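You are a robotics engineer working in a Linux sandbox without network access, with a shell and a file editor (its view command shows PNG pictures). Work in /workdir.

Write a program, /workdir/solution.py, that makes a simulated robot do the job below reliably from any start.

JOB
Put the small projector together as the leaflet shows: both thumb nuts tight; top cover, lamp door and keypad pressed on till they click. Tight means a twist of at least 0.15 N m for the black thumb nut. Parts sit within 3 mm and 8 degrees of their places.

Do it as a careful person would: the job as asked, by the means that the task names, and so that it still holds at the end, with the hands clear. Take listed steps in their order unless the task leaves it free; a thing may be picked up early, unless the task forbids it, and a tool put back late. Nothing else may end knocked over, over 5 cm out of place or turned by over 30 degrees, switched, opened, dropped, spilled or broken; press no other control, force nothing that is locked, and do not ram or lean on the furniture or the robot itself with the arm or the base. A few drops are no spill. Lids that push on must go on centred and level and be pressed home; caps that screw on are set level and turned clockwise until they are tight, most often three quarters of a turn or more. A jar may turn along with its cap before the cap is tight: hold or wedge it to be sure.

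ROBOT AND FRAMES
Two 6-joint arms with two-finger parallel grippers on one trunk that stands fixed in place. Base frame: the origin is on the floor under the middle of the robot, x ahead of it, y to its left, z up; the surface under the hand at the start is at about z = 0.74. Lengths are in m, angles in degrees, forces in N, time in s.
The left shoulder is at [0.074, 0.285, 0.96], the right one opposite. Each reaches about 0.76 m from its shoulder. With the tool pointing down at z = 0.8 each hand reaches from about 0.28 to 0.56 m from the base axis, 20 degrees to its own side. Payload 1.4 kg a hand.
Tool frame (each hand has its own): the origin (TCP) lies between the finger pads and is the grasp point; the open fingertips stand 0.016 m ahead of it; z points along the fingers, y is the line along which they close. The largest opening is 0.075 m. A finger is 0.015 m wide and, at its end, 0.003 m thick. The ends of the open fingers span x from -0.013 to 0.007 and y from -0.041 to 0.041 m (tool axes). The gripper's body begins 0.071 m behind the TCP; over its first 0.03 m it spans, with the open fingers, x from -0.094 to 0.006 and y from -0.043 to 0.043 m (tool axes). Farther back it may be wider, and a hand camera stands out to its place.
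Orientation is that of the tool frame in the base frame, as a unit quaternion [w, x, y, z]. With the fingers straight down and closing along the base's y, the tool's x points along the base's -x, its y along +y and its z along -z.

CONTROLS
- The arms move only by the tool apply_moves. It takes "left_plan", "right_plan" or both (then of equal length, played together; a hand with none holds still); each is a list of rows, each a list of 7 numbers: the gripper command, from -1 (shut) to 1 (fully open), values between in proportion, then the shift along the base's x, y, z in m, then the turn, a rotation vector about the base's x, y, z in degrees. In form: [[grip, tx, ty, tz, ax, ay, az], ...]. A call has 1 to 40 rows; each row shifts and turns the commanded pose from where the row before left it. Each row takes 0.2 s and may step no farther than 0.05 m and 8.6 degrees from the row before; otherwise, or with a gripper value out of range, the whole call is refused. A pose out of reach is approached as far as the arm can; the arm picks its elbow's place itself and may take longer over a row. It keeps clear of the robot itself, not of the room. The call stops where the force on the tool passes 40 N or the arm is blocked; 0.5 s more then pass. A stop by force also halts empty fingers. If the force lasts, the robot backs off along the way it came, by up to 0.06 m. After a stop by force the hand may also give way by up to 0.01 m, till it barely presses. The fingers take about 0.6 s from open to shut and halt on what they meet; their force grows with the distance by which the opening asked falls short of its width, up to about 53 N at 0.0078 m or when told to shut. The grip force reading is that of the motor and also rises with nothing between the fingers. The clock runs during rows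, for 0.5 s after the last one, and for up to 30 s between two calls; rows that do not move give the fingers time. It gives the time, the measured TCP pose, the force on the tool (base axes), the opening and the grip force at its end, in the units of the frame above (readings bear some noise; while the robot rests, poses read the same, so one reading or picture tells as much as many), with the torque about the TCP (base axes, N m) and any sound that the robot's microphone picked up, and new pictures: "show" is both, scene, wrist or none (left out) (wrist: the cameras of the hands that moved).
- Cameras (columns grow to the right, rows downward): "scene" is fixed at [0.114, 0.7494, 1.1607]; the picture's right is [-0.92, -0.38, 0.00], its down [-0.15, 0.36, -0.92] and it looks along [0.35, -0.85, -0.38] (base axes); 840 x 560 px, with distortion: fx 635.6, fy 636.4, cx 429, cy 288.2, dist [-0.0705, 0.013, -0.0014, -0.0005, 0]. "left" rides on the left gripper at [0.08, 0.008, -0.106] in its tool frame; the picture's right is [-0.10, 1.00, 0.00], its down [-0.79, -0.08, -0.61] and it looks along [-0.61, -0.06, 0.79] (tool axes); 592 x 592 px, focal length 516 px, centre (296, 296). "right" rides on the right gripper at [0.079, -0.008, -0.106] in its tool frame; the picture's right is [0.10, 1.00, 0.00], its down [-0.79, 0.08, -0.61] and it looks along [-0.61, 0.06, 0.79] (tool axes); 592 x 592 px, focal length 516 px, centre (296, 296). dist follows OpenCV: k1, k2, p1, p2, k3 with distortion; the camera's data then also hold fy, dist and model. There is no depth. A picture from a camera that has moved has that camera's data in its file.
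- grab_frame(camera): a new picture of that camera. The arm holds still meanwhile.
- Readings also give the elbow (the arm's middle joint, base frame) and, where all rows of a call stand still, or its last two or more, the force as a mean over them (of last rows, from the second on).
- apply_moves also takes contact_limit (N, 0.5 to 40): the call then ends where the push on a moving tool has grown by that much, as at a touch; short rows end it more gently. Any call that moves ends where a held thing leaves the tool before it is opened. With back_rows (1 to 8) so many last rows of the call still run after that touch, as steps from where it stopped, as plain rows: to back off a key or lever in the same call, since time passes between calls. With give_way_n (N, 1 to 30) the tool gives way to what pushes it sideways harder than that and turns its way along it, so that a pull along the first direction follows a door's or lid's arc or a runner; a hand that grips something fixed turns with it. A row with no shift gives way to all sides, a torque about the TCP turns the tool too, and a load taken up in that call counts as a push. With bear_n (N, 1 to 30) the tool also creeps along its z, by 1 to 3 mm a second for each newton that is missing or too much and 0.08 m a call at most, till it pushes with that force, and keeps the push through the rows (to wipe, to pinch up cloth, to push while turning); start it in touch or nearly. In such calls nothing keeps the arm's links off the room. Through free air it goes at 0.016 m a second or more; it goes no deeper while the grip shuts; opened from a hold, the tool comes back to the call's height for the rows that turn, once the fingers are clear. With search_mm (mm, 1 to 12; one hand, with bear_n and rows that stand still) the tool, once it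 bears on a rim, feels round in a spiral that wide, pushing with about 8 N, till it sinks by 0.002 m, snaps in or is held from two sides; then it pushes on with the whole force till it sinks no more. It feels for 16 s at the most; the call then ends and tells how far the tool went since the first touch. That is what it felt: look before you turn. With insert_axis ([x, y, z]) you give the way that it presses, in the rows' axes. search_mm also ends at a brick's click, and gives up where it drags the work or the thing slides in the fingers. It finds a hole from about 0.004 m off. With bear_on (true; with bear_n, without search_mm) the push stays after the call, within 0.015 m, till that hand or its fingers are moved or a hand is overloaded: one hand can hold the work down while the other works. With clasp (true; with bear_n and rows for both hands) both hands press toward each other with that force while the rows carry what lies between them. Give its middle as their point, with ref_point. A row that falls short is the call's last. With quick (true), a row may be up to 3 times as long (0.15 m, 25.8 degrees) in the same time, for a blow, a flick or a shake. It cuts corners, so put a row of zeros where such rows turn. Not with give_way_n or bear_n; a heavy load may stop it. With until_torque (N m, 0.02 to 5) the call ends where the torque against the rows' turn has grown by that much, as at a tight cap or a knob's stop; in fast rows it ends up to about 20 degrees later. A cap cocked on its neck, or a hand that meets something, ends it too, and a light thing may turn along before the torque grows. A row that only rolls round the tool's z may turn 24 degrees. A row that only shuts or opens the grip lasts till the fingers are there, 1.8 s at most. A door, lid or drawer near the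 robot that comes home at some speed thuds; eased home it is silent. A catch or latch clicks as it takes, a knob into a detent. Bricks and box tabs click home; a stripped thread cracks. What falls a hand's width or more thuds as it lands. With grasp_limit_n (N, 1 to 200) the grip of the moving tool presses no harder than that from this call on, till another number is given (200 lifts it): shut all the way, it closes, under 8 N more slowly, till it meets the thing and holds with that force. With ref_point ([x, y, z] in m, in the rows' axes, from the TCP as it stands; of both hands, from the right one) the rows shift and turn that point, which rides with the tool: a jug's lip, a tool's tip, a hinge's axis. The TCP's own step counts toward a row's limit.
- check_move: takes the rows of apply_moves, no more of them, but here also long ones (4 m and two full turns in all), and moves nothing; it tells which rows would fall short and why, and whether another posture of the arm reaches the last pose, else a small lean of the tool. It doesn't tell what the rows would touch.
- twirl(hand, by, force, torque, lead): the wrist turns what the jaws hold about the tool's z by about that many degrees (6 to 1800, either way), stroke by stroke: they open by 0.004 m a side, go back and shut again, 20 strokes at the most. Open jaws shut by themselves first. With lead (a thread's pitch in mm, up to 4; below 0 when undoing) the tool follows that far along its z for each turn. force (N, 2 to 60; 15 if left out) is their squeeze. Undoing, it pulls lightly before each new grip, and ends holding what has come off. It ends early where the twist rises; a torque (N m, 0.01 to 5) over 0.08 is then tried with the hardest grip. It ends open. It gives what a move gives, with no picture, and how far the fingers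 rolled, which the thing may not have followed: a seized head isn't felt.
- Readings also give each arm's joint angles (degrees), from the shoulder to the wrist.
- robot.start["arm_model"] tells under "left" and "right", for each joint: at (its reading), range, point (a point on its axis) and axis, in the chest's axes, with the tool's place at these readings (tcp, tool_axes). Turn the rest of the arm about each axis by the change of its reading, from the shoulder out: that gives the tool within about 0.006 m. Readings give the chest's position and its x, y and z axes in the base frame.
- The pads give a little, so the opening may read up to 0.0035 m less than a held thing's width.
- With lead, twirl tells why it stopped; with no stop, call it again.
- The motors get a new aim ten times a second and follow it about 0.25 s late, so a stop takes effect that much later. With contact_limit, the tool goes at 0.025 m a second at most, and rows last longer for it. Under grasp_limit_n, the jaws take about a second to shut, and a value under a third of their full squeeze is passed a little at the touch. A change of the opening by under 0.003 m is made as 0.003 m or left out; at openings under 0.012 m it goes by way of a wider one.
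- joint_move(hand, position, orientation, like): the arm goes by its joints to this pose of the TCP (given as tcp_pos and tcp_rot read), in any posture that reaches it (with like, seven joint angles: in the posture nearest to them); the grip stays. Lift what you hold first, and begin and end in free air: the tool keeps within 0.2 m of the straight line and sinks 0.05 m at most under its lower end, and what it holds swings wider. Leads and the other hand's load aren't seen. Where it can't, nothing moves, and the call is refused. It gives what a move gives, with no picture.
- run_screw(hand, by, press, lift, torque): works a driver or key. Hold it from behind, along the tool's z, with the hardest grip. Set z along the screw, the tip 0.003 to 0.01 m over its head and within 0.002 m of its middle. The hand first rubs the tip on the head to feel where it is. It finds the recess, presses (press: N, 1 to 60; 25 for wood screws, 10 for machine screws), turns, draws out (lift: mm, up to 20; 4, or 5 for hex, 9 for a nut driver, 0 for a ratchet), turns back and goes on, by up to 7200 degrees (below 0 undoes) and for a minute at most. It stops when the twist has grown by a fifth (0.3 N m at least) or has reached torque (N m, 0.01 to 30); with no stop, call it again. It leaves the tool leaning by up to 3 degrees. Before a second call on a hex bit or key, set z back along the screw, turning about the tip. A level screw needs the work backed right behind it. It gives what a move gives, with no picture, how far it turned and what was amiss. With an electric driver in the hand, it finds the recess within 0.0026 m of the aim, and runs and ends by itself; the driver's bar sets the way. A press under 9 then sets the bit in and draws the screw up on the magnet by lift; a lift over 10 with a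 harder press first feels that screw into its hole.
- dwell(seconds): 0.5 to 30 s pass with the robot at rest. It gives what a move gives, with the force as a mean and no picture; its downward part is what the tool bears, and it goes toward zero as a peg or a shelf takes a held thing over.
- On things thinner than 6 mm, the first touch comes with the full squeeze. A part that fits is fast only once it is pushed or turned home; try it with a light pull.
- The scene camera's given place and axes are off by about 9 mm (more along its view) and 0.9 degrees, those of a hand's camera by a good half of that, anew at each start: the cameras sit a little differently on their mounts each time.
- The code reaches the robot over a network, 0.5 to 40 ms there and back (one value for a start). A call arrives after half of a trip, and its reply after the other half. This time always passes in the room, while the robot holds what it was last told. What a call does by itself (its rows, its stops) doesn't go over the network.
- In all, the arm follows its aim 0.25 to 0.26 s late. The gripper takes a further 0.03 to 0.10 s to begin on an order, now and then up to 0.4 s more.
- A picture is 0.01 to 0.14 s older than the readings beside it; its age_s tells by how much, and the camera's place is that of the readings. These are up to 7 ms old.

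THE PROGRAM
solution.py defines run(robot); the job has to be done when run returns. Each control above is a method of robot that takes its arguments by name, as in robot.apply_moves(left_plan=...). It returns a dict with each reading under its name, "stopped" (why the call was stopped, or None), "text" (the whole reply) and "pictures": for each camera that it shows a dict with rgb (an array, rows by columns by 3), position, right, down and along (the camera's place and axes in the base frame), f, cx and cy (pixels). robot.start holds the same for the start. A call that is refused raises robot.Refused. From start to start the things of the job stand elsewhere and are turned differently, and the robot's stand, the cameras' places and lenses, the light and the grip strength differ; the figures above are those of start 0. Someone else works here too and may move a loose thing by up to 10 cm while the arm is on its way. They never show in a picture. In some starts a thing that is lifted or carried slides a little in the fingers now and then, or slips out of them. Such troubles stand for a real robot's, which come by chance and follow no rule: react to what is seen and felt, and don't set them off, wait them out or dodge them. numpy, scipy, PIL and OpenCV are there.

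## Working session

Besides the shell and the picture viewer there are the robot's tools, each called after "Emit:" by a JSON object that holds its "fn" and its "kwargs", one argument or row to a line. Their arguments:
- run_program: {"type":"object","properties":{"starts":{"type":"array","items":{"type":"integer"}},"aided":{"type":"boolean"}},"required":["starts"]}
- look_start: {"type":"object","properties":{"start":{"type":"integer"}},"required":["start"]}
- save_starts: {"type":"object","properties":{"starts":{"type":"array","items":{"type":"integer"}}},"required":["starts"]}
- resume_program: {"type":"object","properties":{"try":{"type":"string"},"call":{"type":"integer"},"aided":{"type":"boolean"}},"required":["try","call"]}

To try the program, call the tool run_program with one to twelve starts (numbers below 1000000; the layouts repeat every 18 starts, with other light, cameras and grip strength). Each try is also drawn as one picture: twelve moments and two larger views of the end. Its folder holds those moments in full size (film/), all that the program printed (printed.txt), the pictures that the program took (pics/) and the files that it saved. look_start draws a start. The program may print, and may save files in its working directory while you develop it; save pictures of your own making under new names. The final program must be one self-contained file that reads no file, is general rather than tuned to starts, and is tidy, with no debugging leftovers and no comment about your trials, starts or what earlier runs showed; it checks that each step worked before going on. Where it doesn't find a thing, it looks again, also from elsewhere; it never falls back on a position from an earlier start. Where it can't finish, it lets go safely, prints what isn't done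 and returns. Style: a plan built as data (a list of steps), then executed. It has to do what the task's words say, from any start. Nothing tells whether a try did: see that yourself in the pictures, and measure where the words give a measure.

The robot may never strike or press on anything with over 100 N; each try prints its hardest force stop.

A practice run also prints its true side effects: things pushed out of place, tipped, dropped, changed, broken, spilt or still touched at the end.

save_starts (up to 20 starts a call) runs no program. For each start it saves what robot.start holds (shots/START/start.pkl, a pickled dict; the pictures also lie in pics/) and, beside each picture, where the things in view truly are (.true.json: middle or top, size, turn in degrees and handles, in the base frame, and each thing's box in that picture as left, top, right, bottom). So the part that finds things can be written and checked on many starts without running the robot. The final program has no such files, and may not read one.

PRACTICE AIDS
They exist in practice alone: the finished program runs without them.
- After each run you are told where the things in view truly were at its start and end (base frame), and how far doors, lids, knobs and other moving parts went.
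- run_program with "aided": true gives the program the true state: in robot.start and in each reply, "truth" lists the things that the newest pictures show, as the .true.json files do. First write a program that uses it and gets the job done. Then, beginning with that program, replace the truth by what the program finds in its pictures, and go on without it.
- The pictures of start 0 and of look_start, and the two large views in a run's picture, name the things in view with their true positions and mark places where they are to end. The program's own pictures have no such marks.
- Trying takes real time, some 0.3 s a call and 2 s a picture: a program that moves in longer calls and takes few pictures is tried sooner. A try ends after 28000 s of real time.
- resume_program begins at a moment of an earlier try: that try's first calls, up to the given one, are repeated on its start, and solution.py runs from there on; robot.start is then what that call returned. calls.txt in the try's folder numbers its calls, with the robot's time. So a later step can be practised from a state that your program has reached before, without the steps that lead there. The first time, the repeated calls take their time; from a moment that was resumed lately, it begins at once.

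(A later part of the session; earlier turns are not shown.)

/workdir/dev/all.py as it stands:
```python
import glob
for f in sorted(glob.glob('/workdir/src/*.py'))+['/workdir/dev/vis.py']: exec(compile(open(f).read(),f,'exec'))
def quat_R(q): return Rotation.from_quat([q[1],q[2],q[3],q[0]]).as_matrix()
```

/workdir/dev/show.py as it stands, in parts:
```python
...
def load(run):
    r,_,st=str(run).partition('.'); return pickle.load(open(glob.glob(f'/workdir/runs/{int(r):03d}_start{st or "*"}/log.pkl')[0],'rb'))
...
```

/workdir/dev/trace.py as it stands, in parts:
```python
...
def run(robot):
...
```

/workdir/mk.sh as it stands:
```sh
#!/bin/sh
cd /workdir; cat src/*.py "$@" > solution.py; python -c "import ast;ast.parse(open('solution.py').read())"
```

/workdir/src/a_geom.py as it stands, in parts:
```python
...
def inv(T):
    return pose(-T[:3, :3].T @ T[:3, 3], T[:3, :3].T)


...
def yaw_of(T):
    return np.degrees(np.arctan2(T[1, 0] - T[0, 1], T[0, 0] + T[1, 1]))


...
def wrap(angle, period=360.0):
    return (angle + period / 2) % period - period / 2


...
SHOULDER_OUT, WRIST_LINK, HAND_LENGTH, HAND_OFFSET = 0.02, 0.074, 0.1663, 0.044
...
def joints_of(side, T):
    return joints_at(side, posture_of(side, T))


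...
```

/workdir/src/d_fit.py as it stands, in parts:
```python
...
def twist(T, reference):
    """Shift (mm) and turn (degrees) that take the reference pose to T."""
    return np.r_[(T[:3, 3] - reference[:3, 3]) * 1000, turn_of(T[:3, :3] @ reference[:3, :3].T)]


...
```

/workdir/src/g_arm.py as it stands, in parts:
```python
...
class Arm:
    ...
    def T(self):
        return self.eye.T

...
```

Emit:
{"fn": "resume_program", "kwargs": {
  "try": "025_start14",
  "call": 201
}}

```text
start 14: the program ran to its end; ended at 401 s after 59 calls; force stops 0; side effects: none; picture: runs/027_start14/film.png
truly, at the start (base frame, m): projector bottom case middle [0.669, 0.039, 0.764], turned 173.0 degrees; optical unit middle [0.486, 0.009, 0.761], turned -137.0 degrees; colour wheel cassette middle [0.475, -0.255, 0.771], turned 0.0 degrees; lamp cartridge middle [0.808, -0.338, 0.764], turned 147.0 degrees; exhaust fan middle [0.596, -0.176, 0.765], turned 49.0 degrees; lamp blower middle [0.722, -0.367, 0.748], turned 175.0 degrees; ballast card middle [0.508, -0.389, 0.758], turned -62.0 degrees; mains board middle [0.755, -0.174, 0.752], turned -116.0 degrees; small loudspeaker middle [0.428, -0.083, 0.755], turned -42.0 degrees; pleated filter middle [0.475, -0.171, 0.769], turned 0.0 degrees; video board middle [0.535, 0.228, 0.748], turned -79.0 degrees; board spacer middle [0.535, -0.129, 0.752], turned -91.0 degrees; board spacer middle [0.434, 0.133, 0.752], turned -59.0 degrees; black thumb nut middle [0.505, 0.108, 0.749], turned -86.0 degrees; black thumb nut middle [0.529, 0.35, 0.749], turned -51.0 degrees; projector top cover middle [0.686, 0.284, 0.761], turned -101.0 degrees
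truly, at the end (base frame, m): projector bottom case middle [0.479, -0.495, 0.764], turned 90.0 degrees; optical unit middle [0.525, -0.459, 0.769], turned 90.0 degrees; colour wheel cassette middle [0.507, -0.502, 0.771], turned -179.0 degrees; lamp cartridge middle [0.513, -0.541, 0.772], turned 90.0 degrees; exhaust fan middle [0.51, -0.583, 0.773], turned -180.0 degrees; video board middle [0.535, 0.228, 0.748], turned -79.0 degrees; black thumb nut middle [0.529, 0.35, 0.749], turned -51.0 degrees; projector top cover middle [0.686, 0.284, 0.761], turned -101.0 degrees; lamp door middle [0.452, 0.385, 0.749], turned -67.0 degrees; keypad middle [0.536, 0.433, 0.746], turned -112.0 degrees
FAILED fit the blower stopped for the test
 5:Rh | step 99 real 91 cpu 7
```

```bash
cd /workdir && cut -c1-200 runs/027_start14/trace.txt | head -24; ./mk.sh dev/trace.py
```

```text
 301.9 STEP 5 fit the lamp call 0
 301.9   RAKE lamp [ 812.5 -347.4  739.7] -33.151943859828485
 311.8     see#0 lamp 0.91/388 s8 d3.4,0.2
 315.3     settled [ 1.1  0.4  4.3 -0.1 -0.6  0.2] 4s
 330.2     see#1 lamp 0.90/449 d3.6,4.2 | blower 0.59/107 d0.8,0.1
 330.2   raked [ 783.6 -337.9  739.8] -37.45025546590663
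 330.2   PICK lamp right at [ 783.6 -337.9] tilt 60 w 46 SKEW 54
 336.7     see#2 lamp 0.84/529 d1.7,0.6 | blower 0.90/123 d0.4,0.1
 339.8     settled [ 0.   0.4 -0.2 -0.1 -0.3 -0.2] 3s
 340.9     descended [ 0.4  0.2 -0.1 -0.  -0.1 -0.3]
 342.5     closed 45.5 28.3
 343.4     see#3 lamp 0.69/334 d5.7,1.0 | blower 0.35/330 d1.9,0.1 REJ
 343.4   SET lamp [472.  24.] -135 lean 0
 350.8     see#4 lamp 0.70/318 d0.3,0.2 | cover 0.45/105 d2.1,0.2 | video 0.91/400 d0.9,0.1 | door 0.91/146 d0.3,0.0 | ballast 0.72/153 d0.5,0.1 | keypad 0.86/92 d0.3,0.1 | nut 1 0.85/57 d0.3,0.4 | nu
 354.1     settled [-0.2 -0.4  1.4  0.2  0.2 -0.2] 3s
 355.2     descended [-1.5  0.5 -0.4  0.   0.4 -0.1]
 358.0     see#5 cover 0.42/114 d1.7,0.1 | video 0.91/290 d0.7,0.1 | lamp 0.81/431 d1.3,0.1 | door 0.45/151 d0.1,0.0 | ballast 0.73/113 d0.2,0.0 | keypad 0.84/102 d0.1,0.0 | speaker 0.77/29 d0.2,0.0 |
 358.0   PICK lamp right at [473.3  24.4] tilt 18 w 46 
 363.1     see#6 cover 0.96/450 d2.3,0.2 | video 0.95/396 d0.2,0.0 | lamp 0.95/544 d0.4,0.1 | door 1.00/38 d0.4,0.1 | nut 2 0.97/150 d0.2,0.0 | spacer 2 1.00/109 d0.2,0.2
 366.9     settled [ 0.1  0.   0.3 -0.2 -0.1  0.4] 4s
 368.0     descended [-0.2  0.7 -0.7 -0.2 -0.1  0.4]
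 369.1     closed 45.6 29.1
 369.8     see#7 lamp 0.83/471 d0.3,0.2 | cover 0.92/57 d2.6,0.2 | video 0.97/189 d0.5,0.0 | ballast 0.98/74 d0.5,0.1 | nut 2 0.98/149 d0.3,0.1 | spacer 2 0.97/109 d0.2,0.5
 369.8   INSERT lamp right tilt 18
```

Emit:
{"fn": "run_program", "kwargs": {
  "starts": [7,9,11,12]
}}

```text
start 7: the program ran to its end; ended at 1598 s after 1046 calls; force stops 0; side effects: none; picture: runs/028_start7/film.png
truly, at the start (base frame, m): projector bottom case middle [0.617, 0.023, 0.764], turned 172.0 degrees; optical unit middle [0.705, -0.156, 0.761], turned -164.0 degrees; colour wheel cassette middle [0.413, -0.277, 0.771], turned -2.0 degrees; lamp cartridge middle [0.533, -0.128, 0.764], turned 146.0 degrees; exhaust fan middle [0.628, -0.239, 0.765], turned 178.0 degrees; lamp blower middle [0.504, -0.359, 0.748], turned -9.0 degrees; ballast card middle [0.61, -0.302, 0.758], turned -139.0 degrees; mains board middle [0.709, -0.272, 0.752], turned -102.0 degrees; small loudspeaker middle [0.437, -0.122, 0.755], turned 106.0 degrees; pleated filter middle [0.415, -0.193, 0.769], turned -2.0 degrees; video board middle [0.42, 0.09, 0.748], turned -89.0 degrees; board spacer middle [0.39, -0.037, 0.752], turned 69.0 degrees; board spacer middle [0.454, -0.077, 0.752], turned 59.0 degrees; black thumb nut middle [0.366, 0.359, 0.749], turned 115.0 degrees; black thumb nut middle [0.504, 0.257, 0.749], turned 105.0 degrees; projector top cover middle [0.637, 0.29, 0.761], turned -88.0 degrees
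truly, at the end (base frame, m): projector bottom case middle [0.434, 0.072, 0.764], turned 86.0 degrees; optical unit middle [0.483, 0.103, 0.769], turned 86.0 degrees; projector top cover middle [0.434, 0.072, 0.786], turned 86.0 degrees; lamp door middle [0.465, 0.024, 0.81], turned 86.0 degrees; keypad middle [0.401, 0.104, 0.807], turned -94.0 degrees; slotted module holder middle [0.412, -0.277, 0.748], turned -91.0 degrees
The projector is put together.
 0:15v 1:hhh 3:h 8:hTgF 9:h 10:h 16:x 20:x 22:gTF | step 99 real 1928 cpu 130

start 9: the program ran to its end; ended at 2245 s after 1505 calls; force stops 0; side effects: none; picture: runs/028_start9/film.png
truly, at the start (base frame, m): projector bottom case middle [0.496, -0.174, 0.764], turned 166.0 degrees; optical unit middle [0.337, -0.586, 0.761], turned 162.0 degrees; colour wheel cassette middle [0.34, -0.403, 0.771], turned -7.0 degrees; lamp cartridge middle [0.514, -0.571, 0.764], turned -162.0 degrees; exhaust fan middle [0.29, -0.223, 0.765], turned 99.0 degrees; lamp blower middle [0.302, -0.126, 0.748], turned 162.0 degrees; ballast card middle [0.408, -0.38, 0.762], turned 165.0 degrees; mains board middle [0.572, -0.369, 0.752], turned 71.0 degrees; small loudspeaker middle [0.484, -0.336, 0.755], turned -151.0 degrees; pleated filter middle [0.351, -0.319, 0.769], turned -7.0 degrees; video board middle [0.388, 0.021, 0.748], turned -86.0 degrees; board spacer middle [0.341, -0.258, 0.752], turned 69.0 degrees; board spacer middle [0.479, -0.396, 0.752], turned -62.0 degrees; black thumb nut middle [0.363, 0.129, 0.749], turned 28.0 degrees; black thumb nut middle [0.304, 0.163, 0.749], turned 15.0 degrees; projector top cover middle [0.522, 0.099, 0.761], turned -85.0 degrees
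truly, at the end (base frame, m): projector bottom case middle [0.469, -0.179, 0.764], turned 109.0 degrees; optical unit middle [0.502, -0.131, 0.769], turned 109.0 degrees; projector top cover middle [0.469, -0.179, 0.786], turned 109.0 degrees; lamp door middle [0.517, -0.212, 0.81], turned 109.0 degrees; keypad middle [0.426, -0.163, 0.807], turned 109.0 degrees; slotted module holder middle [0.339, -0.402, 0.748], turned -96.0 degrees
The projector is put together.
 0:17v 1:h 5:TgF 7:xxxx 15:T 16:x 17:TTT 18:h 22:h | step 99 real 2994 cpu 175

start 11: the program ran to its end; ended at 1414 s after 938 calls; force stops 0; side effects: none; picture: runs/028_start11/film.png
truly, at the start (base frame, m): projector bottom case middle [0.607, -0.149, 0.764], turned -160.0 degrees; optical unit middle [0.677, -0.541, 0.761], turned 29.0 degrees; colour wheel cassette middle [0.425, -0.355, 0.771], turned 0.0 degrees; lamp cartridge middle [0.578, -0.523, 0.764], turned 23.0 degrees; exhaust fan middle [0.427, -0.511, 0.765], turned -163.0 degrees; lamp blower middle [0.644, -0.431, 0.748], turned 1.0 degrees; ballast card middle [0.362, -0.457, 0.758], turned 133.0 degrees; mains board middle [0.633, -0.312, 0.752], turned 89.0 degrees; small loudspeaker middle [0.531, -0.445, 0.755], turned -14.0 degrees; pleated filter middle [0.425, -0.271, 0.769], turned 0.0 degrees; video board middle [0.382, 0.091, 0.748], turned -100.0 degrees; board spacer middle [0.371, -0.227, 0.752], turned -20.0 degrees; board spacer middle [0.386, -0.108, 0.752], turned -157.0 degrees; black thumb nut middle [0.36, 0.218, 0.749], turned -151.0 degrees; black thumb nut middle [0.445, 0.332, 0.749], turned 145.0 degrees; projector top cover middle [0.631, 0.148, 0.761], turned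 -6.0 degrees
truly, at the end (base frame, m): projector bottom case middle [0.459, -0.098, 0.764], turned 104.0 degrees; optical unit middle [0.495, -0.053, 0.769], turned 104.0 degrees; colour wheel cassette middle [0.488, -0.099, 0.771], turned -166.0 degrees; lamp cartridge middle [0.503, -0.135, 0.772], turned 104.0 degrees; exhaust fan middle [0.51, -0.176, 0.773], turned -166.0 degrees; pleated filter middle [0.464, -0.006, 0.769], turned 14.0 degrees; video board middle [0.419, -0.088, 0.786], turned -76.0 degrees; projector top cover middle [0.459, -0.098, 0.786], turned 104.0 degrees; lamp door middle [0.547, 0.298, 0.749], turned -33.0 degrees; slotted module holder middle [0.425, -0.355, 0.748], turned -90.0 degrees
Could not put in the keypad: no grip reaches the keypad. Neither this nor the 3 steps after it are done.
 0:14v 1:hh 3:TgFh 5:h 6:h 8:h 14:h 16:h 18:h 20:RTRTRTRTRTRTRTRTRTRTRTRTRTRTRTRTRTRTRTR | step 99 real 1699 cpu 138

start 12: the program ran to its end; ended at 1366 s after 904 calls; force stops 0; side effects: none; picture: runs/028_start12/film.png
truly, at the start (base frame, m): projector bottom case middle [0.522, -0.073, 0.764], turned 0.0 degrees; optical unit middle [0.48, -0.29, 0.761], turned -63.0 degrees; colour wheel cassette middle [0.359, -0.352, 0.771], turned -2.0 degrees; lamp cartridge middle [0.35, -0.202, 0.764], turned -5.0 degrees; exhaust fan middle [0.647, -0.315, 0.765], turned -43.0 degrees; lamp blower middle [0.496, -0.456, 0.748], turned -163.0 degrees; ballast card middle [0.484, -0.369, 0.758], turned -14.0 degrees; mains board middle [0.641, -0.222, 0.752], turned -109.0 degrees; small loudspeaker middle [0.377, -0.536, 0.755], turned 7.0 degrees; pleated filter middle [0.362, -0.268, 0.769], turned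 -2.0 degrees; video board middle [0.43, 0.088, 0.748], turned -58.0 degrees; board spacer middle [0.561, -0.183, 0.752], turned 31.0 degrees; board spacer middle [0.354, -0.079, 0.752], turned 124.0 degrees; black thumb nut middle [0.336, 0.036, 0.749], turned 159.0 degrees; black thumb nut middle [0.321, 0.115, 0.749], turned 10.0 degrees; projector top cover middle [0.593, 0.174, 0.761], turned 83.0 degrees
truly, at the end (base frame, m): projector bottom case middle [0.421, 0.012, 0.764], turned 122.0 degrees; projector top cover middle [0.421, 0.012, 0.786], turned 122.0 degrees; lamp door middle [0.474, -0.009, 0.81], turned -58.0 degrees; keypad middle [0.375, 0.019, 0.807], turned 122.0 degrees; slotted module holder middle [0.358, -0.352, 0.748], turned -92.0 degrees
The projector is put together.
 0:14v 1:hhh 4:h 8:h 14:x 16:xx 22:x | step 99 real 1671 cpu 128
```

```bash
cd /workdir; ls runs | tail -5; grep -n -E "STEP (18|19|20)" -A3 runs/028_start11/trace.txt | cut -c1-230 | head -40; grep -n "CHART" runs/028_start11/trace.txt | cut -c1-900
```

```text
027_start14
028_start11
028_start12
028_start7
028_start9
431:1255.5 STEP 18 put on the top cover call 825
432-1267.1     scan#145 left door:2.6 cover:2.9 | missing 0
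433-1270.0     scan#146 left case:2.3 door:2.6 keypad:2.2 optics:1.7 filter:2.4 cover:2.9 | missing 0
434-1270.0   PICK cover left at [633.  146.6] tilt 38 w 27 
--
459:1335.7 STEP 19 press the top cover home call 883
460-1349.0     see#156 cover 0.92/478 d1.0,0.1 | keypad 0.96/234 d1.3,0.1
461-1353.0     settled [ 0.7 -0.4 -1.4 -0.1  0.3 -0.2] 4s
462-1356.0       ! apply_moves {} {'heard': 'snap'}
--
465:1361.0 STEP 20 put in the keypad call 898
466-1361.0   RAKE keypad [572.5   1.1 740.5] 167.784958658137
467-1361.0   TROUBLE no grip reaches the keypad
468-1361.0   RECOVER None
16: 104.0   CHART [] {'case': (606, -151, 740, -160, 0), 'cover': (630, 147, 740, -6, 0), 'holder': (424, -356, 740, 0, 0), 'leaflet': (776, -72, 740, 3, 0), 'wheel': (424, -357, 748, 0, 0), 'optics': (667, -527, 740, 29, 0), 'fan': (426, -513, 740, -163, 0), 'lamp': (577, -525, 740, 23, 0), 'ballast': (361, -459, 740, -47, 0), 'blower': (643, -433, 740, 1, 0), 'mains': (633, -314, 740, 89, 0), 'filter': (424, -273, 748, 0, 0), 'speaker': (531, -447, 740, -15, 0), 'video': (381, 90, 740, 80, 0), 'keypad': (570, 1, 740, 168, 0), 'door': (547, 297, 740, -33, 0), 'spacer 1': (371, -228, 740, -1, 0), 'spacer 2': (386, -109, 740, -55, 0), 'nut 1': (359, 217, 740, 80, 0), 'nut 2': (445, 332, 740, 1, 0)}
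```

```bash
cd /workdir && for s in 7 9 11 12; do echo == $s; grep -n -E "TROUBLE|FORGET|NOT SEATED|BLOCK|   ! " runs/028_start$s/trace.txt | grep -v "heard" | cut -c1-200 | head -14; done
```

```text
== 7
167: 550.9   TROUBLE the mains board is not where it was
169: 550.9   FORGET mains
352:1114.1       ! apply_moves {'quick': True} {'stopped': 'stopped in row 6 (left hand): the held thing left the tool; the commanded pose is now the measured one'}
373:1167.4       ! apply_moves {'quick': True} {'stopped': 'stopped in row 6 (left hand): the held thing left the tool; the commanded pose is now the measured one'}
507:1535.5   FORGET door
509:1535.5   TROUBLE the lamp door is not where it was
== 9
88: 309.1       ! apply_moves {} {'stopped': 'stopped in row 12 (right hand): the held thing left the tool; the commanded pose is now the measured one'}
89: 309.1   TROUBLE stopped in row 12 (right hand): the held thing left the tool; the commanded pose is now the measured one
91: 309.1   FORGET lamp
333: 975.3       ! apply_moves {'quick': True} {'stopped': 'stopped in row 6 (right hand): the held thing left the tool; the commanded pose is now the measured one'}
363:1048.1   TROUBLE the thumb nut does not get tight
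491:1407.5   TROUBLE the fingers lost the thumb nut
520:1485.0       ! apply_moves {'quick': True} {'stopped': 'stopped in row 6 (right hand): the held thing left the tool; the commanded pose is now the measured one'}
529:1506.6       ! apply_moves {'quick': True} {'stopped': 'stopped in row 6 (right hand): the held thing left the tool; the commanded pose is now the measured one'}
595:1671.1   TROUBLE the thumb nut does not get tight
697:1913.9   TROUBLE the thumb nut does not get tight
== 11
60: 226.7   TROUBLE the optical unit is not where it was
62: 226.7   FORGET optics
467:1361.0   TROUBLE no grip reaches the keypad
470:1364.2   TROUBLE no grip reaches the keypad
473:1366.4   TROUBLE no grip reaches the keypad
476:1368.8   TROUBLE no grip reaches the keypad
479:1371.2   TROUBLE no grip reaches the keypad
482:1373.5   TROUBLE no grip reaches the keypad
485:1375.9   TROUBLE no grip reaches the keypad
488:1378.2   TROUBLE no grip reaches the keypad
491:1380.6   TROUBLE no grip reaches the keypad
494:1382.9   TROUBLE no grip reaches the keypad
497:1385.3   TROUBLE no grip reaches the keypad
500:1387.7   TROUBLE no grip reaches the keypad
== 12
```

```bash
cd /workdir && sed -n 305,420p runs/028_start9/trace.txt | grep -v -E "settled" | cut -c1-190
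```

```text
 905.0     stroke 25 -0.06 (30,) [7, 11, 2] [-0.4  1.1 -1.6  0.5  0.   0. ] 5.4 0.02 20.9
 907.6     see#107 case 0.76/297 d0.2,0.4 | nut 1 0.74/107 d0.0,0.0
 911.5     closed 21.9 26.5
 915.6     stroke 141 0.19 (30,) [11, 2, 1] [ 2.9 -2.6 -5.2 -1.1 -0.6 -0. ] 4.5 0.27 21.9
 918.9     see#108 case 0.77/286 d0.4,0.5 | nut 1 0.60/104 d0.0,0.0
 922.7     closed 21.6 26.5
 925.0     stroke 24 -0.07 (30,) [2, 1, 1] [-0.1  1.5 -2.5  0.5 -0.2  0. ] 5.9 0.01 21.2
 927.2     see#109 case 0.77/296 d0.9,0.3 | nut 1 0.64/107 d0.0,0.0
 931.1     closed 21.6 26.6
 935.1     stroke 141 0.26 (30,) [1, 1, -3] [ 2.5 -1.2 -5.5 -0.8 -0.6 -0. ] 4.8 0.34 21.9
 938.4     see#110 case 0.66/287 d1.3,0.1 | nut 1 0.62/102 d0.0,0.0
 942.2     closed 21.6 26.1
 944.5     stroke 25 -0.04 (30,) [1, -3, 4] [-0.4  0.6 -1.3  0.4  0.3  0. ] 5.6 0.04 21.2
 947.0     see#111 case 0.74/283 d1.7,0.3 | nut 1 0.66/108 d0.0,0.0
 950.9     closed 21.6 26.0
 954.9     stroke 141 0.22 (30,) [-3, 4, 2] [ 5.6 -1.7 -4.4 -1.  -1.3 -0. ] 5.7 0.3 21.6
 958.4     see#112 case 0.75/285 d1.4,0.1 | nut 1 0.65/106 d0.0,0.0
 962.3     closed 21.6 26.6
 964.6     stroke 24 -0.06 (30,) [4, 2, 2] [ 0.2  1.3 -0.5  0.5 -0.2  0. ] 6.3 0.02 21.2
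 966.9     see#113 case 0.60/303 d1.6,0.3 | nut 1 0.61/106 d0.0,0.0
 972.3     closed 21.6 26.5
 975.3       ! apply_moves {'quick': True} {'stopped': 'stopped in row 6 (right hand): the held thing left the tool; the commanded pose is now the measured one'}
 975.3     stroke 71 0.14 (30,) [4, 2, 2] [10.1 14.8 -8.6  3.1 -2.6  0. ] 0.8 0.01 0.0
 978.2     see#114 case 0.86/330 d2.3,0.3 | nut 1 0.55/107 d0.0,0.0
 983.5     closed 21.6 26.6
 985.7     stroke 25 -0.05 (30,) [2, 2, 3] [-1.   1.3 -3.3  0.3  0.2  0. ] 4.8 0.03 21.2
 988.0     see#115 case 0.77/305 d0.4,0.0 | nut 1 0.62/106 d0.0,0.0
 991.8     closed 21.6 26.2
 995.3     stroke 141 0.22 (30,) [2, 3, 10] [ 5.6 -3.4 -6.4  0.1  0.1  0. ] 5.8 0.3 21.6
 998.8     see#116 case 0.79/309 d0.6,0.1 | nut 1 0.57/105 d0.0,0.0
1005.8     closed 21.6 26.9
1007.6     stroke 25 0.06 (30,) [3, 10, 14] [-0.9 -0.3 -3.9  0.5  0.7  0. ] 5.2 0.14 21.4
1009.9     see#117 case 0.77/293 d0.3,0.2 | nut 1 0.59/106 d0.0,0.0
1013.7     closed 21.6 26.5
1017.7     stroke 142 0.29 (30,) [10, 14, 4] [ 2.1 -2.6 -5.7  0.4  1.2 -0. ] 4.4 0.37 21.9
1021.0     see#118 case 0.77/286 d0.9,0.0 | nut 1 0.62/106 d0.0,0.0
1024.9     closed 21.6 26.6
1026.9     stroke 25 -0.04 (30,) [14, 4, 4] [-1.  -0.  -2.9  0.8  1.   0. ] 5.8 0.04 21.4
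1029.2     see#119 case 0.71/287 d0.7,0.2 | nut 1 0.65/106 d0.0,0.0
1033.0     closed 21.6 25.4
1037.0     stroke 141 0.28 (30,) [4, 4, 6] [ 2.4 -2.1 -6.3  0.4  1.  -0. ] 4.3 0.36 21.9
1040.2     see#120 case 0.81/265 d0.6,0.0 | nut 1 0.60/108 d0.0,0.0
1044.0     closed 21.4 26.8
1045.8     stroke 24 0.03 (30,) [4, 6, 11] [-1.   0.9 -2.9  0.4  1.   0. ] 4.5 0.11 21.4
1048.1   TROUBLE the thumb nut does not get tight
1048.1   RECOVER None
1052.0     see#121 case 0.87/273 d0.7,0.3 | nut 1 0.79/115 d0.1,0.1
1057.5     closed 21.4 26.1
1061.5     stroke 141 0.22 (30,) [8, 5] [ 5.7 -3.1 -5.9 -0.2  0.  -0. ] 5.8 0.29 21.6
1064.8     see#122 case 0.57/312 d1.0,0.4 | nut 1 0.53/108 d0.0,0.0
1068.8     closed 21.4 25.9
1070.6     stroke 24 0.01 (30,) [8, 5, 8] [-1.2  0.4 -3.4  0.1  0.7  0. ] 5.1 0.08 21.4
1072.8     see#123 case 0.79/274 d1.3,0.4 | nut 1 0.67/108 d0.0,0.0
1076.7     closed 21.4 26.6
1080.7     stroke 141 0.26 (30,) [5, 8, 8] [ 1.1 -2.2 -6.5 -0.   1.1 -0. ] 3.9 0.34 21.6
1084.2     see#124 case 0.76/278 d1.1,0.0 | nut 1 0.61/108 d0.0,0.0
1088.1     closed 21.4 26.4
1089.8     stroke 24 0.05 (30,) [8, 8, 13] [-0.1  0.2 -2.1 -0.1  0.7  0. ] 5.3 0.13 21.6
1092.1     see#125 case 0.61/297 d1.1,0.1 | nut 1 0.68/108 d0.0,0.0
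1099.2     closed 21.4 25.8
1102.7     stroke 140 0.24 (30,) [8, 13, 17] [ 3.9 -2.7 -5.8 -0.1  0.5 -0. ] 6.3 0.32 21.2
1106.0     see#126 case 0.79/273 d1.2,0.1 | nut 1 0.65/105 d0.0,0.0
1111.8     closed 20.7 26.9
1113.6     stroke 23 0.09 (30,) [13, 17, 17] [-1.2  0.4 -4.   0.4  0.8  0. ] 4.7 0.17 21.9
1116.1     see#127 case 0.83/304 d1.2,0.2 | nut 1 0.60/106 d0.0,0.0
1121.6     closed 20.7 32.2
1123.4     stroke 69 0.19 (30,) [13, 17, 17] [ 0.8  1.6 -5.2  0.3  1.1  0. ] 3.1 0.27 21.9
1126.1     see#128 case 0.67/280 d1.4,0.1 | nut 1 0.60/109 d0.0,0.0
1129.9     closed 20.9 26.3
1131.7     stroke 23 0.14 (30,) [13, 17, 17] [-0.4 -1.  -4.1 -0.2  0.8  0. ] 5.2 0.22 21.9
1134.0     see#129 case 0.81/298 d1.5,0.5 | nut 1 0.58/106 d0.0,0.0
1138.0     closed 20.7 31.3
1140.3     stroke 23 0.13 (34,) [13, 17, 17] [-0.1 -0.6 -3.4 -0.1  1.2  0. ] 6.1 0.21 21.9
1142.5     see#130 case 0.74/283 d0.2,0.1 | nut 1 0.62/107 d0.0,0.0
1146.7     closed 20.7 32.2
1149.0     stroke 23 0.17 (38,) [13, 17, 17] [-0.7 -0.6 -3.2 -0.2  1.   0. ] 4.9 0.25 21.9
1151.3     see#131 case 0.75/307 d0.5,0.1 | nut 1 0.61/105 d0.0,0.0
1158.1     closed 20.7 36.9
1159.8     stroke 22 0.32 (42,) [13, 17, 17] [-0.6  0.9 -1.3 -0.2  0.7  0. ] 5.5 0.4 21.6
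1163.2 STEP 16 put on the second thumb nut call 765
1163.2   PICK nut 2 right at [316.5 157.9] tilt -0 w 22 
1168.0     see#132 nut 2 0.78/119 d0.5,0.2
1176.0     descended [-0.4 -1.6 -0.9  0.1 -0.2 -0.1]
1177.3     closed 20.7 26.0
1178.1     see#133 nut 2 0.59/76 d1.8,0.3
1178.1   INSERT nut 2 right tilt 1
1186.3     see#134 nut 2 0.95/76 d0.3,0.6 | case 0.94/380 d1.0,0.1 | cover 0.92/184 d0.9,0.1 | nut 1 0.86/38 d0.2,0.1
1191.5     see#135 nut 2 0.96/74 d0.0,0.1 | case 0.94/362 d0.7,0.2 | cover 0.83/158 d0.2,0.1
```

```bash
cd /workdir && cat > dev/tq.py <<'EOF'
# tq.py run.start t0 t1 : torque about the roll axis during strokes
exec(open('/workdir/dev/all.py').read())
import glob
r,_,st=sys.argv[1].partition('.')
M=pickle.load(open(glob.glob(f'/workdir/runs/{int(r):03d}_start{st or "*"}/moves.pkl')[0],'rb'))
out=[]
for m in M:
    if not float(sys.argv[2])<=m['t']<=float(sys.argv[3]): continue
    d=wrap(yaw_of(m['before'][0]@inv(m['aim'])))
    if d<10 or abs(m['opening']-.0215)>.003 or m['read'][2,2]>-.98: continue
    R=m['read'][:3,:3]; F=np.array(m['F']); T=np.array(m['M'])
    t6=-(T+np.cross(R[:,0]*HAND_OFFSET,F))@R[:,2]
    q=joints_of(m['side'],m['read']); qa=joints_of(m['side'],m['aim'])
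    if '-v' in sys.argv: print('%.0f d%.0f Mz %.2f t6 %.2f'%(m['t'],d,T[2],t6),F,q.round(0),(qa-q).round(1),(twist(m['aim'],m['read'])).round(1))
    else: out.append('%d/%d'%(round(T[2]*100),round(t6*100)))
print(' '.join(out))
EOF
python dev/tq.py 28.9 905 965 -v; python dev/tq.py 28.9 700 1165; python dev/tq.py 28.7 800 1400;  python dev/tq.py 28.12 700 1300
```

```text
905 d25 Mz 0.02 t6 -0.12 [-2.8 -0.3  5.4] [ 18.  40.  91.  51.  89. -78.] [ 0.   1.5  0.8 -0.2 -1.   1. ] [ -9.9   0.3 -13.5   0.2   2.3  -1. ]
914 d72 Mz 0.01 t6 0.03 [1.5 0.8 5.4] [ 16.  47.  80.  55.  90. -34.] [-0.2  1.4  0.8 -0.7 -1.   0.7] [ -7.    0.5 -12.8   0.5   1.8  -0.9]
916 d72 Mz 0.27 t6 0.21 [4.3 0.  4.5] [ 9. 48. 79. 56. 91. 30.] [-0.3  0.6  1.6 -0.9 -0.4  2.2] [ -6.9  -0.5 -10.1   0.    1.4  -2.5]
925 d25 Mz 0.01 t6 0.02 [0.5 1.  5.9] [ 18.  41.  91.  51.  89. -79.] [-0.1  1.6  0.5  0.2 -1.1  1.2] [-10.   -0.1 -12.6   0.3   2.5  -1.3]
933 d72 Mz -0.03 t6 -0.09 [-2.3 -0.8  4.8] [ 15.  47.  80.  55.  89. -34.] [-0.1  1.2  0.9 -0.8 -0.6  0.6] [ -5.8  -0.5 -11.7   0.2   1.4  -0.8]
935 d72 Mz 0.34 t6 0.26 [ 6.3 -0.1  4.8] [ 9. 48. 79. 56. 90. 30.] [-0.4  0.6  1.5 -0.8 -0.   2.3] [-6.5 -1.9 -9.8 -0.3  1.3 -2.7]
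944 d25 Mz 0.04 t6 -0.06 [-2.1  0.   5.6] [ 18.  41.  90.  52.  89. -78.] [ 0.1  1.3  1.3 -0.8 -1.   0.8] [ -9.7   0.7 -13.9   0.4   2.   -0.8]
953 d72 Mz 0.02 t6 -0.04 [-1.9 -0.5  5.8] [ 15.  47.  80.  55.  89. -34.] [-0.1  1.4  0.7 -0.7 -0.3  1.2] [ -5.6  -0.5 -11.9  -0.1   1.4  -1.4]
955 d72 Mz 0.30 t6 0.27 [ 5.  -0.8  5.7] [ 9. 48. 78. 56. 91. 29.] [-0.3  0.7  1.8 -0.5 -0.3  2.5] [ -9.6  -1.4 -10.9  -0.1   2.   -2.9]
965 d25 Mz 0.02 t6 -0.07 [-1.6 -1.1  6.3] [ 18.  40.  91.  51.  89. -78.] [ 0.   1.7  0.8 -0.2 -1.   1. ] [-10.3   0.1 -14.6   0.2   2.5  -1.1]

5/14 8/8 11/19 8/-13 8/13 8/5 8/1 8/-4 8/-2 9/3 9/-4 5/1 9/2 7/-13 8/0 5/-6 10/-4 5/-4 8/-16 9/-6 4/-8 11/-7 6/2 7/18 13/-7 12/4 11/19 8/28 7/-11 10/27 7/16 11/9 21/25 2/-12 1/3 27/21 1/2 -3/-9 34/26 4/-6 2/-4 30/27 2/-7 3/-7 10/2 30/25 14/-17 4/-6 37/50 4/-26 6/-3 36/41 11/-5 5/0 29/28 8/-9 8/3 34/46 13/4 17/-6 32/31 17/8 27/16 22/10 21/1 25/15 40/21
9/-8 4/-10 9/-3 4/-1 9/8 8/22 4/-10 8/-1 4/28 7/-1 5/-24 7/21 7/3 10/19 3/17 4/0 3/-15 8/5 5/23 5/-7 2/-18 9/20 9/1 9/-7 6/20 10/17 7/-1 6/-8 5/-1 9/17 10/21 20/13 1/-1 10/2 18/11 17/12 0/0 20/19 0/-12 4/1 42/47 5/-3 7/-5 5/-17 10/9 7/4 7/15 9/-6 7/-7 10/2 4/-13 10/-3 11/-18 8/4 7/3 9/-5 7/-4 7/6 10/27 8/3 3/7 7/-18 6/3 7/10 10/14 5/-1 9/13 7/4 5/5 12/9 20/2 13/3 24/22 46/22
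4/-2 3/-10 8/21 11/11 4/-4 5/-19 3/20 8/8 6/-21 6/-10 6/-2 4/-6 7/-2 8/-3 4/-14 7/-10 6/0 4/-22 8/-12 8/1 10/-1 9/2 7/6 8/-2 7/-4 5/-6 6/19 5/-3 9/-3 9/-16 3/19 20/6 30/31 5/22 8/11 6/-8 8/-2 8/-4 6/10 7/-9 9/0 9/-11 7/2 12/7 4/-14 6/-6 14/19 11/-1 8/-5 7/-4 8/-10 9/3 7/-1 9/13 9/-5 8/19 8/-5 10/-3 6/15 9/18 9/3 2/-10 8/5 11/-13 13/4 52/45 32/50
```

```bash
cd /workdir && python dev/tq.py 28.9 830 903 -v | cut -c1-150; sed -n 268,304p runs/028_start9/trace.txt | cut -c1-150; python dev/show.py 28.9 100 108 113 127 -z=1.5 -c=4 "-box=(170,150,420,400)"
```

```text
830 d72 Mz 0.08 t6 -0.16 [5.7 0.4 4. ] [ 6. 38. 95. 50. 90. 99.] [-0.2  1.   1.5 -0.1  0.5  1. ] [-10.6  -4.1 -12.4  -0.8   2.3  -1.2]
840 d72 Mz 0.09 t6 -0.06 [-5.1 -1.1  4.8] [ 16.  46.  80.  56.  90. -34.] [-0.2  1.8  0.4 -0.7 -0.7  0.8] [ -5.1  -0.4 -13.7   0.2   1.6  -1. ]
842 d72 Mz 0.04 t6 -0.08 [5.4 1.  6.1] [ 9. 47. 79. 57. 90. 31.] [-0.3  1.4  1.1 -1.1  0.   0.9] [ -5.4  -2.2 -14.   -0.3   1.4  -1.1]
843 d72 Mz 0.11 t6 -0.07 [ 4.4 -0.7  7.4] [  6.  38.  95.  50.  91. 100.] [-0.3  1.2  1.5 -0.3  0.5  0.4] [-10.5  -4.6 -13.5  -0.7   2.3  -0.6]
854 d72 Mz 0.06 t6 0.02 [-2.  -1.   6.2] [ 16.  46.  81.  55.  90. -34.] [-0.2  2.   0.3 -0.3 -0.7  0.7] [ -6.4  -0.2 -14.5   0.2   2.1  -0.9]
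855 d72 Mz 0.07 t6 0.18 [-1.8 -1.8  7.1] [ 9. 47. 79. 56. 91. 31.] [-0.1  1.7  1.  -0.9 -0.1  0.7] [ -6.1  -0.9 -14.8  -0.2   1.7  -0.8]
857 d72 Mz 0.13 t6 -0.07 [4.7 1.  5.2] [  6.  38.  95.  50.  91. 100.] [-0.1  1.1  1.9 -0.8  0.3  0.8] [-11.   -3.  -14.5  -0.6   2.1  -0.9]
867 d72 Mz 0.12 t6 0.04 [-3.3 -1.1  5. ] [ 16.  46.  80.  56.  90. -34.] [-0.3  1.9  0.5 -0.9 -1.1  0.9] [ -5.    0.6 -15.1   0.6   1.7  -1.3]
868 d72 Mz 0.11 t6 0.19 [-0.6 -1.4  6.5] [ 9. 47. 79. 56. 90. 31.] [-0.4  1.7  0.9 -1.1 -0.   0.7] [ -4.5  -3.1 -14.8  -0.2   1.4  -1.1]
870 d72 Mz 0.08 t6 0.28 [-4.5 -1.1  6.4] [  6.  38.  96.  50.  90. 100.] [-0.2  1.1  1.7 -0.4  0.8  0.8] [-11.1  -4.9 -14.   -1.1   2.3  -0.9]
880 d72 Mz 0.07 t6 -0.11 [-5.7 -0.8  4.8] [ 15.  46.  81.  56.  90. -34.] [-0.1  1.9  0.3 -1.  -0.7  1. ] [ -4.1   1.2 -14.4   0.3   1.4  -1.1]
882 d72 Mz 0.10 t6 0.27 [-4.5 -2.   6.3] [ 9. 47. 79. 57. 90. 31.] [-0.3  1.2  1.5 -1.9  0.3  1. ] [ -3.3  -2.6 -14.4  -0.5   0.7  -1.2]
883 d72 Mz 0.07 t6 0.16 [-1.9 -0.7  5.9] [  6.  38.  95.  50.  90. 100.] [-0.3  1.   1.8 -0.5  0.9  0.7] [-10.8  -5.7 -13.5  -1.2   2.1  -0.9]
893 d72 Mz 0.11 t6 0.09 [-1.1 -0.8  4.5] [ 16.  46.  81.  55.  90. -35.] [-0.2  1.8  0.5 -0.8 -0.7  1.7] [ -5.8   0.2 -13.9   0.2   1.6  -1.9]
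896 d72 Mz 0.21 t6 0.25 [ 2.1 -1.5  5.8] [ 9. 47. 79. 56. 91. 30.] [-0.4  1.3  1.1 -0.9 -0.3  2.3] [ -5.6  -1.  -12.7  -0.1   1.5  -2.7]

 785.3     closed 21.4 26.6
 790.5     stroke 215 0.01 (30,) [8, 8, 9] [-0.5 -2.9 -3.4 -0.8  0.6 -0. ] 6.5 0.09 20.5
 794.5     see#98 case 0.80/285 d1.0,0.1 | nut 1 0.73/112 d0.1,0.0
 796.8     settled [ 0.6 -0.4 -2.9  0.   0.1  0.2] 2s
 798.5     closed 21.4 26.4
 803.9     stroke 214 0.01 (30,) [9, 5, 9] [-0.5 -1.9 -1.9 -1.1  0.4 -0. ] 7.2 0.09 20.7
 807.8     see#99 case 0.75/291 d0.6,0.2 | nut 1 0.74/113 d0.1,0.1
 810.1     settled [ 1.2  0.2  1.3 -0.3 -0.1  0.4] 2s
 811.6     closed 21.9 26.4
 816.9     stroke 215 -0.03 (30,) [7, 8, 5] [-0.7 -2.4 -2.6 -1.2  0.6 -0. ] 7.5 0.05 21.6
 820.8     see#100 case 0.68/286 d0.6,0.0 | nut 1 0.72/110 d0.1,0.0
 823.2     settled [-0.7 -0.5 -1.  -0.4  0.1 -0.1] 2s
 824.7     closed 21.9 27.1
 830.1     stroke 214 0.00 (30,) [10, 5, 8] [-0.9 -1.7 -3.1 -1.1  0.1 -0. ] 4.0 0.08 21.9
 834.0     see#101 case 0.77/276 d0.9,0.3 | nut 1 0.69/112 d0.1,0.0
 836.5     settled [ 0.1 -0.5  0.2 -0.3  0.   0.2] 2s
 838.0     closed 21.4 26.7
 843.3     stroke 215 0.03 (30,) [9, 4, 11] [-1.  -1.2 -2.  -1.1  0.2 -0. ] 7.4 0.11 20.7
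 847.4     see#102 case 0.78/280 d1.5,0.1 | nut 1 0.70/113 d0.0,0.0
 849.7     settled [ 0.7 -1.  -1.6 -0.4 -0.1  0.4] 2s
 851.3     closed 21.2 26.5
 857.1     stroke 215 0.05 (30,) [6, 7, 13] [-0.6 -2.8 -1.  -1.2  0.3 -0. ] 5.2 0.13 20.5
 861.0     see#103 case 0.77/298 d0.3,0.3 | nut 1 0.72/111 d0.0,0.0
 863.3     settled [-0.2 -0.6 -2.  -0.5  0.   0.3] 2s
 864.9     closed 21.4 25.7
 870.2     stroke 215 0.00 (30,) [12, 11, 8] [-0.6 -1.  -1.5 -0.7  0.2 -0. ] 6.4 0.08 21.2
 874.1     see#104 case 0.77/286 d0.7,0.2 | nut 1 0.68/113 d0.1,0.0
 876.4     settled [ 0.5 -0.  -1.4 -0.2  0.4  0.4] 2s
 878.0     closed 21.9 26.6
 883.2     stroke 215 -0.01 (30,) [7, 10, 7] [-0.8 -0.1 -1.9 -0.6  0.3 -0. ] 5.9 0.07 21.9
 887.2     see#105 case 0.78/284 d0.4,0.0 | nut 1 0.70/115 d0.0,0.0
 889.5     settled [ 1.6 -0.4 -0.7 -0.2 -0.1  0.2] 2s
 891.1     closed 21.9 26.3
 895.6     stroke 141 0.13 (30,) [10, 7, 11] [ 1.7 -2.  -2.6 -1.  -0.8 -0. ] 5.8 0.21 21.9
 898.9     see#106 case 0.78/289 d1.2,0.1 | nut 1 0.64/104 d0.0,0.0
 901.2     settled [-0.4 -0.2 -1.7 -0.2  0.1  0.1] 2s
 902.8     closed 21.9 26.3
```

View /workdir/v/s.jpg

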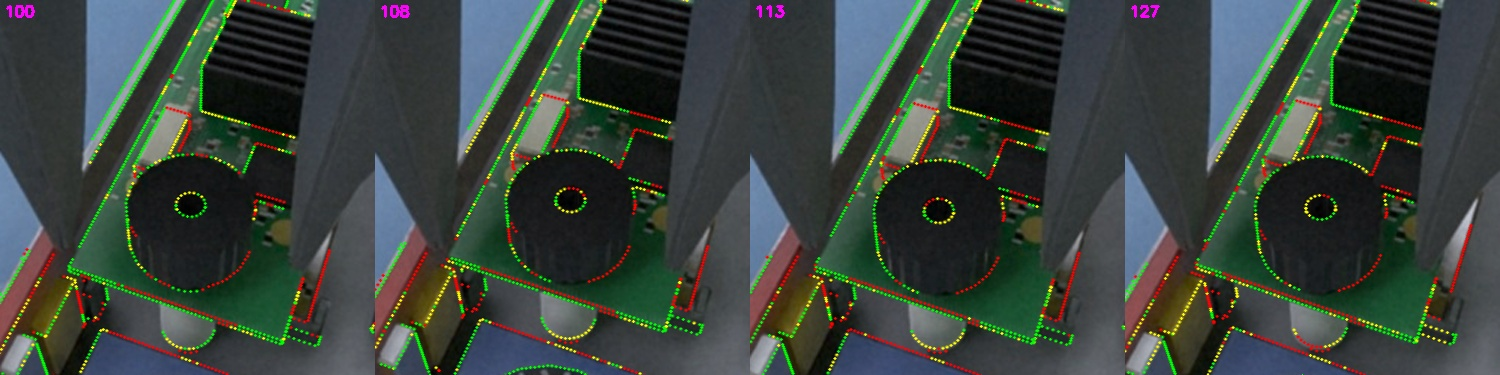

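```bash
cd /workdir && sed -n 478,498p runs/028_start9/trace.txt | cut -c1-170; echo; sed -n 160,172p runs/028_start7/trace.txt | cut -c1-200; echo; sed -n 500,514p runs/028_start7/trace.txt | cut -c1-200; echo; sed -n 52,66p runs/028_start11/trace.txt | cut -c1-200; echo; sed -n 80,96p runs/028_start9/trace.txt | cut -c1-200
```

```text
1373.8     closed 21.9 26.3
1376.0     stroke 25 -0.11 (30,) [7, 4, -3] [-1.2  0.7 -2.8  0.2  0.6  0. ] 6.3 -0.03 20.7
1378.3     see#151 case 0.90/392 d1.2,0.1 | cover 0.16/33 d0.8,0.1 REJ | keypad 0.95/257 d0.5,0.0 | nut 2 0.70/112 d0.0,0.0
1380.4     settled [-1.1 -0.9 -0.7 -0.2  0.   0.2] 2s
1382.1     closed 21.9 27.0
1386.2     stroke 145 0.23 (30,) [4, -3, 10] [ 3.3 -0.6 -6.4  0.2  0.7  0. ] 5.1 0.31 21.9
1389.5     see#152 case 0.90/384 d0.7,0.1 | cover 0.06/34 d0.1,0.0 REJ | keypad 0.94/242 d0.5,0.0 | nut 2 0.66/111 d0.0,0.0
1391.5     settled [-1.5 -0.6 -1.7  0.1 -0.  -0. ] 2s
1393.1     closed 21.9 26.6
1395.3     stroke 24 0.00 (30,) [-3, 10, 8] [-0.9  1.  -2.4  0.3  0.6  0. ] 5.9 0.08 21.2
1397.8     see#153 case 0.88/389 d1.1,0.1 | cover 0.11/27 d0.3,0.0 REJ | keypad 0.94/249 d0.3,0.0 | nut 2 0.67/111 d0.0,0.0
1401.4     settled [-0.1  0.1  1.5  0.4  0.1  0.4] 4s
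1403.0     closed 21.6 26.7
1407.5   TROUBLE the fingers lost the thumb nut
1407.5   RECOVER None
1417.7     see#154 case 0.92/406 d1.3,0.5 | cover 0.58/71 d1.8,0.1 | keypad 0.91/491 d0.5,0.2 | nut 2 0.78/123 d0.1,0.0
1421.3     settled [1.  1.1 0.1 0.1 0.2 0.3] 4s
1422.9     closed 21.6 26.9
1426.5     stroke 141 0.16 (30,) [8, 10] [ 5.7 -1.6 -5.7  0.4 -0.5  0. ] 6.0 0.25 21.4
1429.8     see#155 case 0.87/397 d0.7,0.3 | keypad 0.91/239 d0.2,0.0 | nut 2 0.67/112 d0.1,0.0
1431.8     settled [ 1.4  0.9  2.3  0.2 -0.1  0.1] 2s

 531.4     closed 27.2 28.0
 532.2     see#64 mains 0.50/584 d0.9,0.9
 532.2   SET mains [448. 240.] -60 lean 0
 539.4     see#65 mains 0.51/585 d0.5,0.8 | case 0.85/152 d0.6,0.0 | cover 0.70/151 d0.5,0.1 | keypad 0.98/193 d0.8,0.4 | nut 2 0.91/127 d0.3,0.2 | spacer 2 0.87/97 d0.4,0.2
 542.7     settled [ 1.2  2.2  3.9  0.7 -0.2 -0.1] 3s
 544.6     descended [-0.4 -0.3 -3.  -0.1  0.3 -0.1]
 550.9     see#66 case 0.57/51 d0.3,0.1 | cover 0.26/191 d0.4,0.1 REJ | mains 0.43/576 d0.5,0.7 REJ | mains~ 0.44/600 d0.4,0.3 REJ | keypad 0.58/437 d0.2,0.0 | spacer 2 0.65/88 d0.2,0.3
 550.9   TROUBLE the mains board is not where it was
 550.9   RECOVER mains
 550.9   FORGET mains
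 552.4   FIND case ['mains']
 556.9     scan#67 right case:2.5 spacer 2:2.1 optics:1.8 video:1.8 cover:2.8 nut 1:1.9 keypad:2.1 nut 2:1.6 door:2.6 mains:1.8 wheel:2.2 | missing 0
 556.9   PICK mains left at [449.2 241.7] tilt -0 w 26 

1514.7     see#165 cover 0.91/258 d1.7,0.3
1518.3     settled [ 0.3 -1.  -0.  -0.6 -0.1  0. ] 4s
1521.0       ! apply_moves {} {'heard': 'snap'}
1523.1     pushed True [-3.3  1.9 -1.7  0.9  0.9  0.1]
1525.0     see#166 cover 0.76/162 d0.7,0.0
1525.0 STEP 22 put on the lamp door call 991
1525.0   PICK door left at [409.7 438.2] tilt -10 w 7 
1535.5   FORGET door
1535.5     see#167 door 0.00/252 d0.0,0.0 REJ | door~ 0.00/252 d0.4,0.0 REJ
1535.5   TROUBLE the lamp door is not where it was
1535.5   RECOVER door
1537.0   FIND case ['door']
1540.5     scan#168 left door:2.6 | missing 0
1540.5   PICK door left at [423.1 358.9] tilt -10 w 7 
1544.0     see#169 door 0.96/251 d0.8,0.2

 206.2     see#27 wheel 0.95/340 d0.1,0.1 | case 0.96/900 d1.5,0.1 | holder 0.92/63 d0.5,0.1
 209.8     settled [ 0.3 -0.2 -0.4  0.  -0.2  0.1] 4s
 211.5     felt True [-0.3 -1.4  0.9 -0.4  0.2 -0.1] [0.5, 1.2, 1.0] z 795.7
 216.5     see#28 case 0.95/900 d0.3,0.0 | holder 1.00/40 d0.3,0.0 | mains 0.99/59 d0.4,0.1 | wheel 0.89/297 d0.6,0.1
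 216.5     seated [ 0.2 -0.2 -0.5  0.  -0.  -0.1]
 216.5 STEP 3 fit the optical unit call 125
 216.5   PICK optics right at [ 667.8 -526.9] tilt 56 w 56 
 226.7     see#29 optics 0.34/383 d1.2,0.0 REJ | optics~ 0.35/383 d1.3,0.0 REJ | lamp 0.90/117 d0.2,0.1
 226.7   TROUBLE the optical unit is not where it was
 226.7   RECOVER optics
 226.7   FORGET optics
 228.2   FIND case ['optics']
 232.2     scan#30 right mains:1.5 optics:1.7 blower:2.6 lamp:2.3 | missing 0
 232.2   PICK optics right at [ 667.6 -527.1] tilt 54 w 56 SKEW 60
 238.1     see#31 optics 0.61/491 s10 d3.2,0.6 | lamp 0.76/98 d1.0,0.0

 290.1 STEP 5 fit the lamp call 171
 290.1   PICK lamp right at [ 512.2 -581.7] tilt 25 w 46 
 296.1     see#39 mains 0.90/205 d1.1,0.2 | lamp 0.94/571 d0.5,0.2
 301.4     settled [ 0.5 -0.4  1.5 -0.1 -0.2 -0.2] 5s
 302.6     descended [ 1.5  1.3  2.2 -0.1 -0.1 -0.2]
 303.9     closed 45.8 26.3
 304.9     see#40 lamp 0.75/459 d1.5,0.6 | mains 0.84/256 d0.4,0.1
 304.9   INSERT lamp right tilt 24
 309.1       ! apply_moves {} {'stopped': 'stopped in row 12 (right hand): the held thing left the tool; the commanded pose is now the measured one'}
 309.1   TROUBLE stopped in row 12 (right hand): the held thing left the tool; the commanded pose is now the measured one
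 309.1   RECOVER None
 309.1   FORGET lamp
 312.0   FIND case ['lamp']
 315.7     scan#41 right mains:1.6 spacer 1:1.9 case:2.4 ballast:1.8 holder:2.7 fan:1.3 speaker:1.7 lamp:2.4 | missing 0
 315.7   PICK lamp right at [ 543.6 -531.9] tilt 25 w 46 
 320.2     see#42 mains 0.92/172 d0.6,0.1 | lamp 0.94/621 d0.5,0.0
 324.1     settled [ 0.1 -0.7  1.4 -0.  -0.3 -0. ] 4s
```

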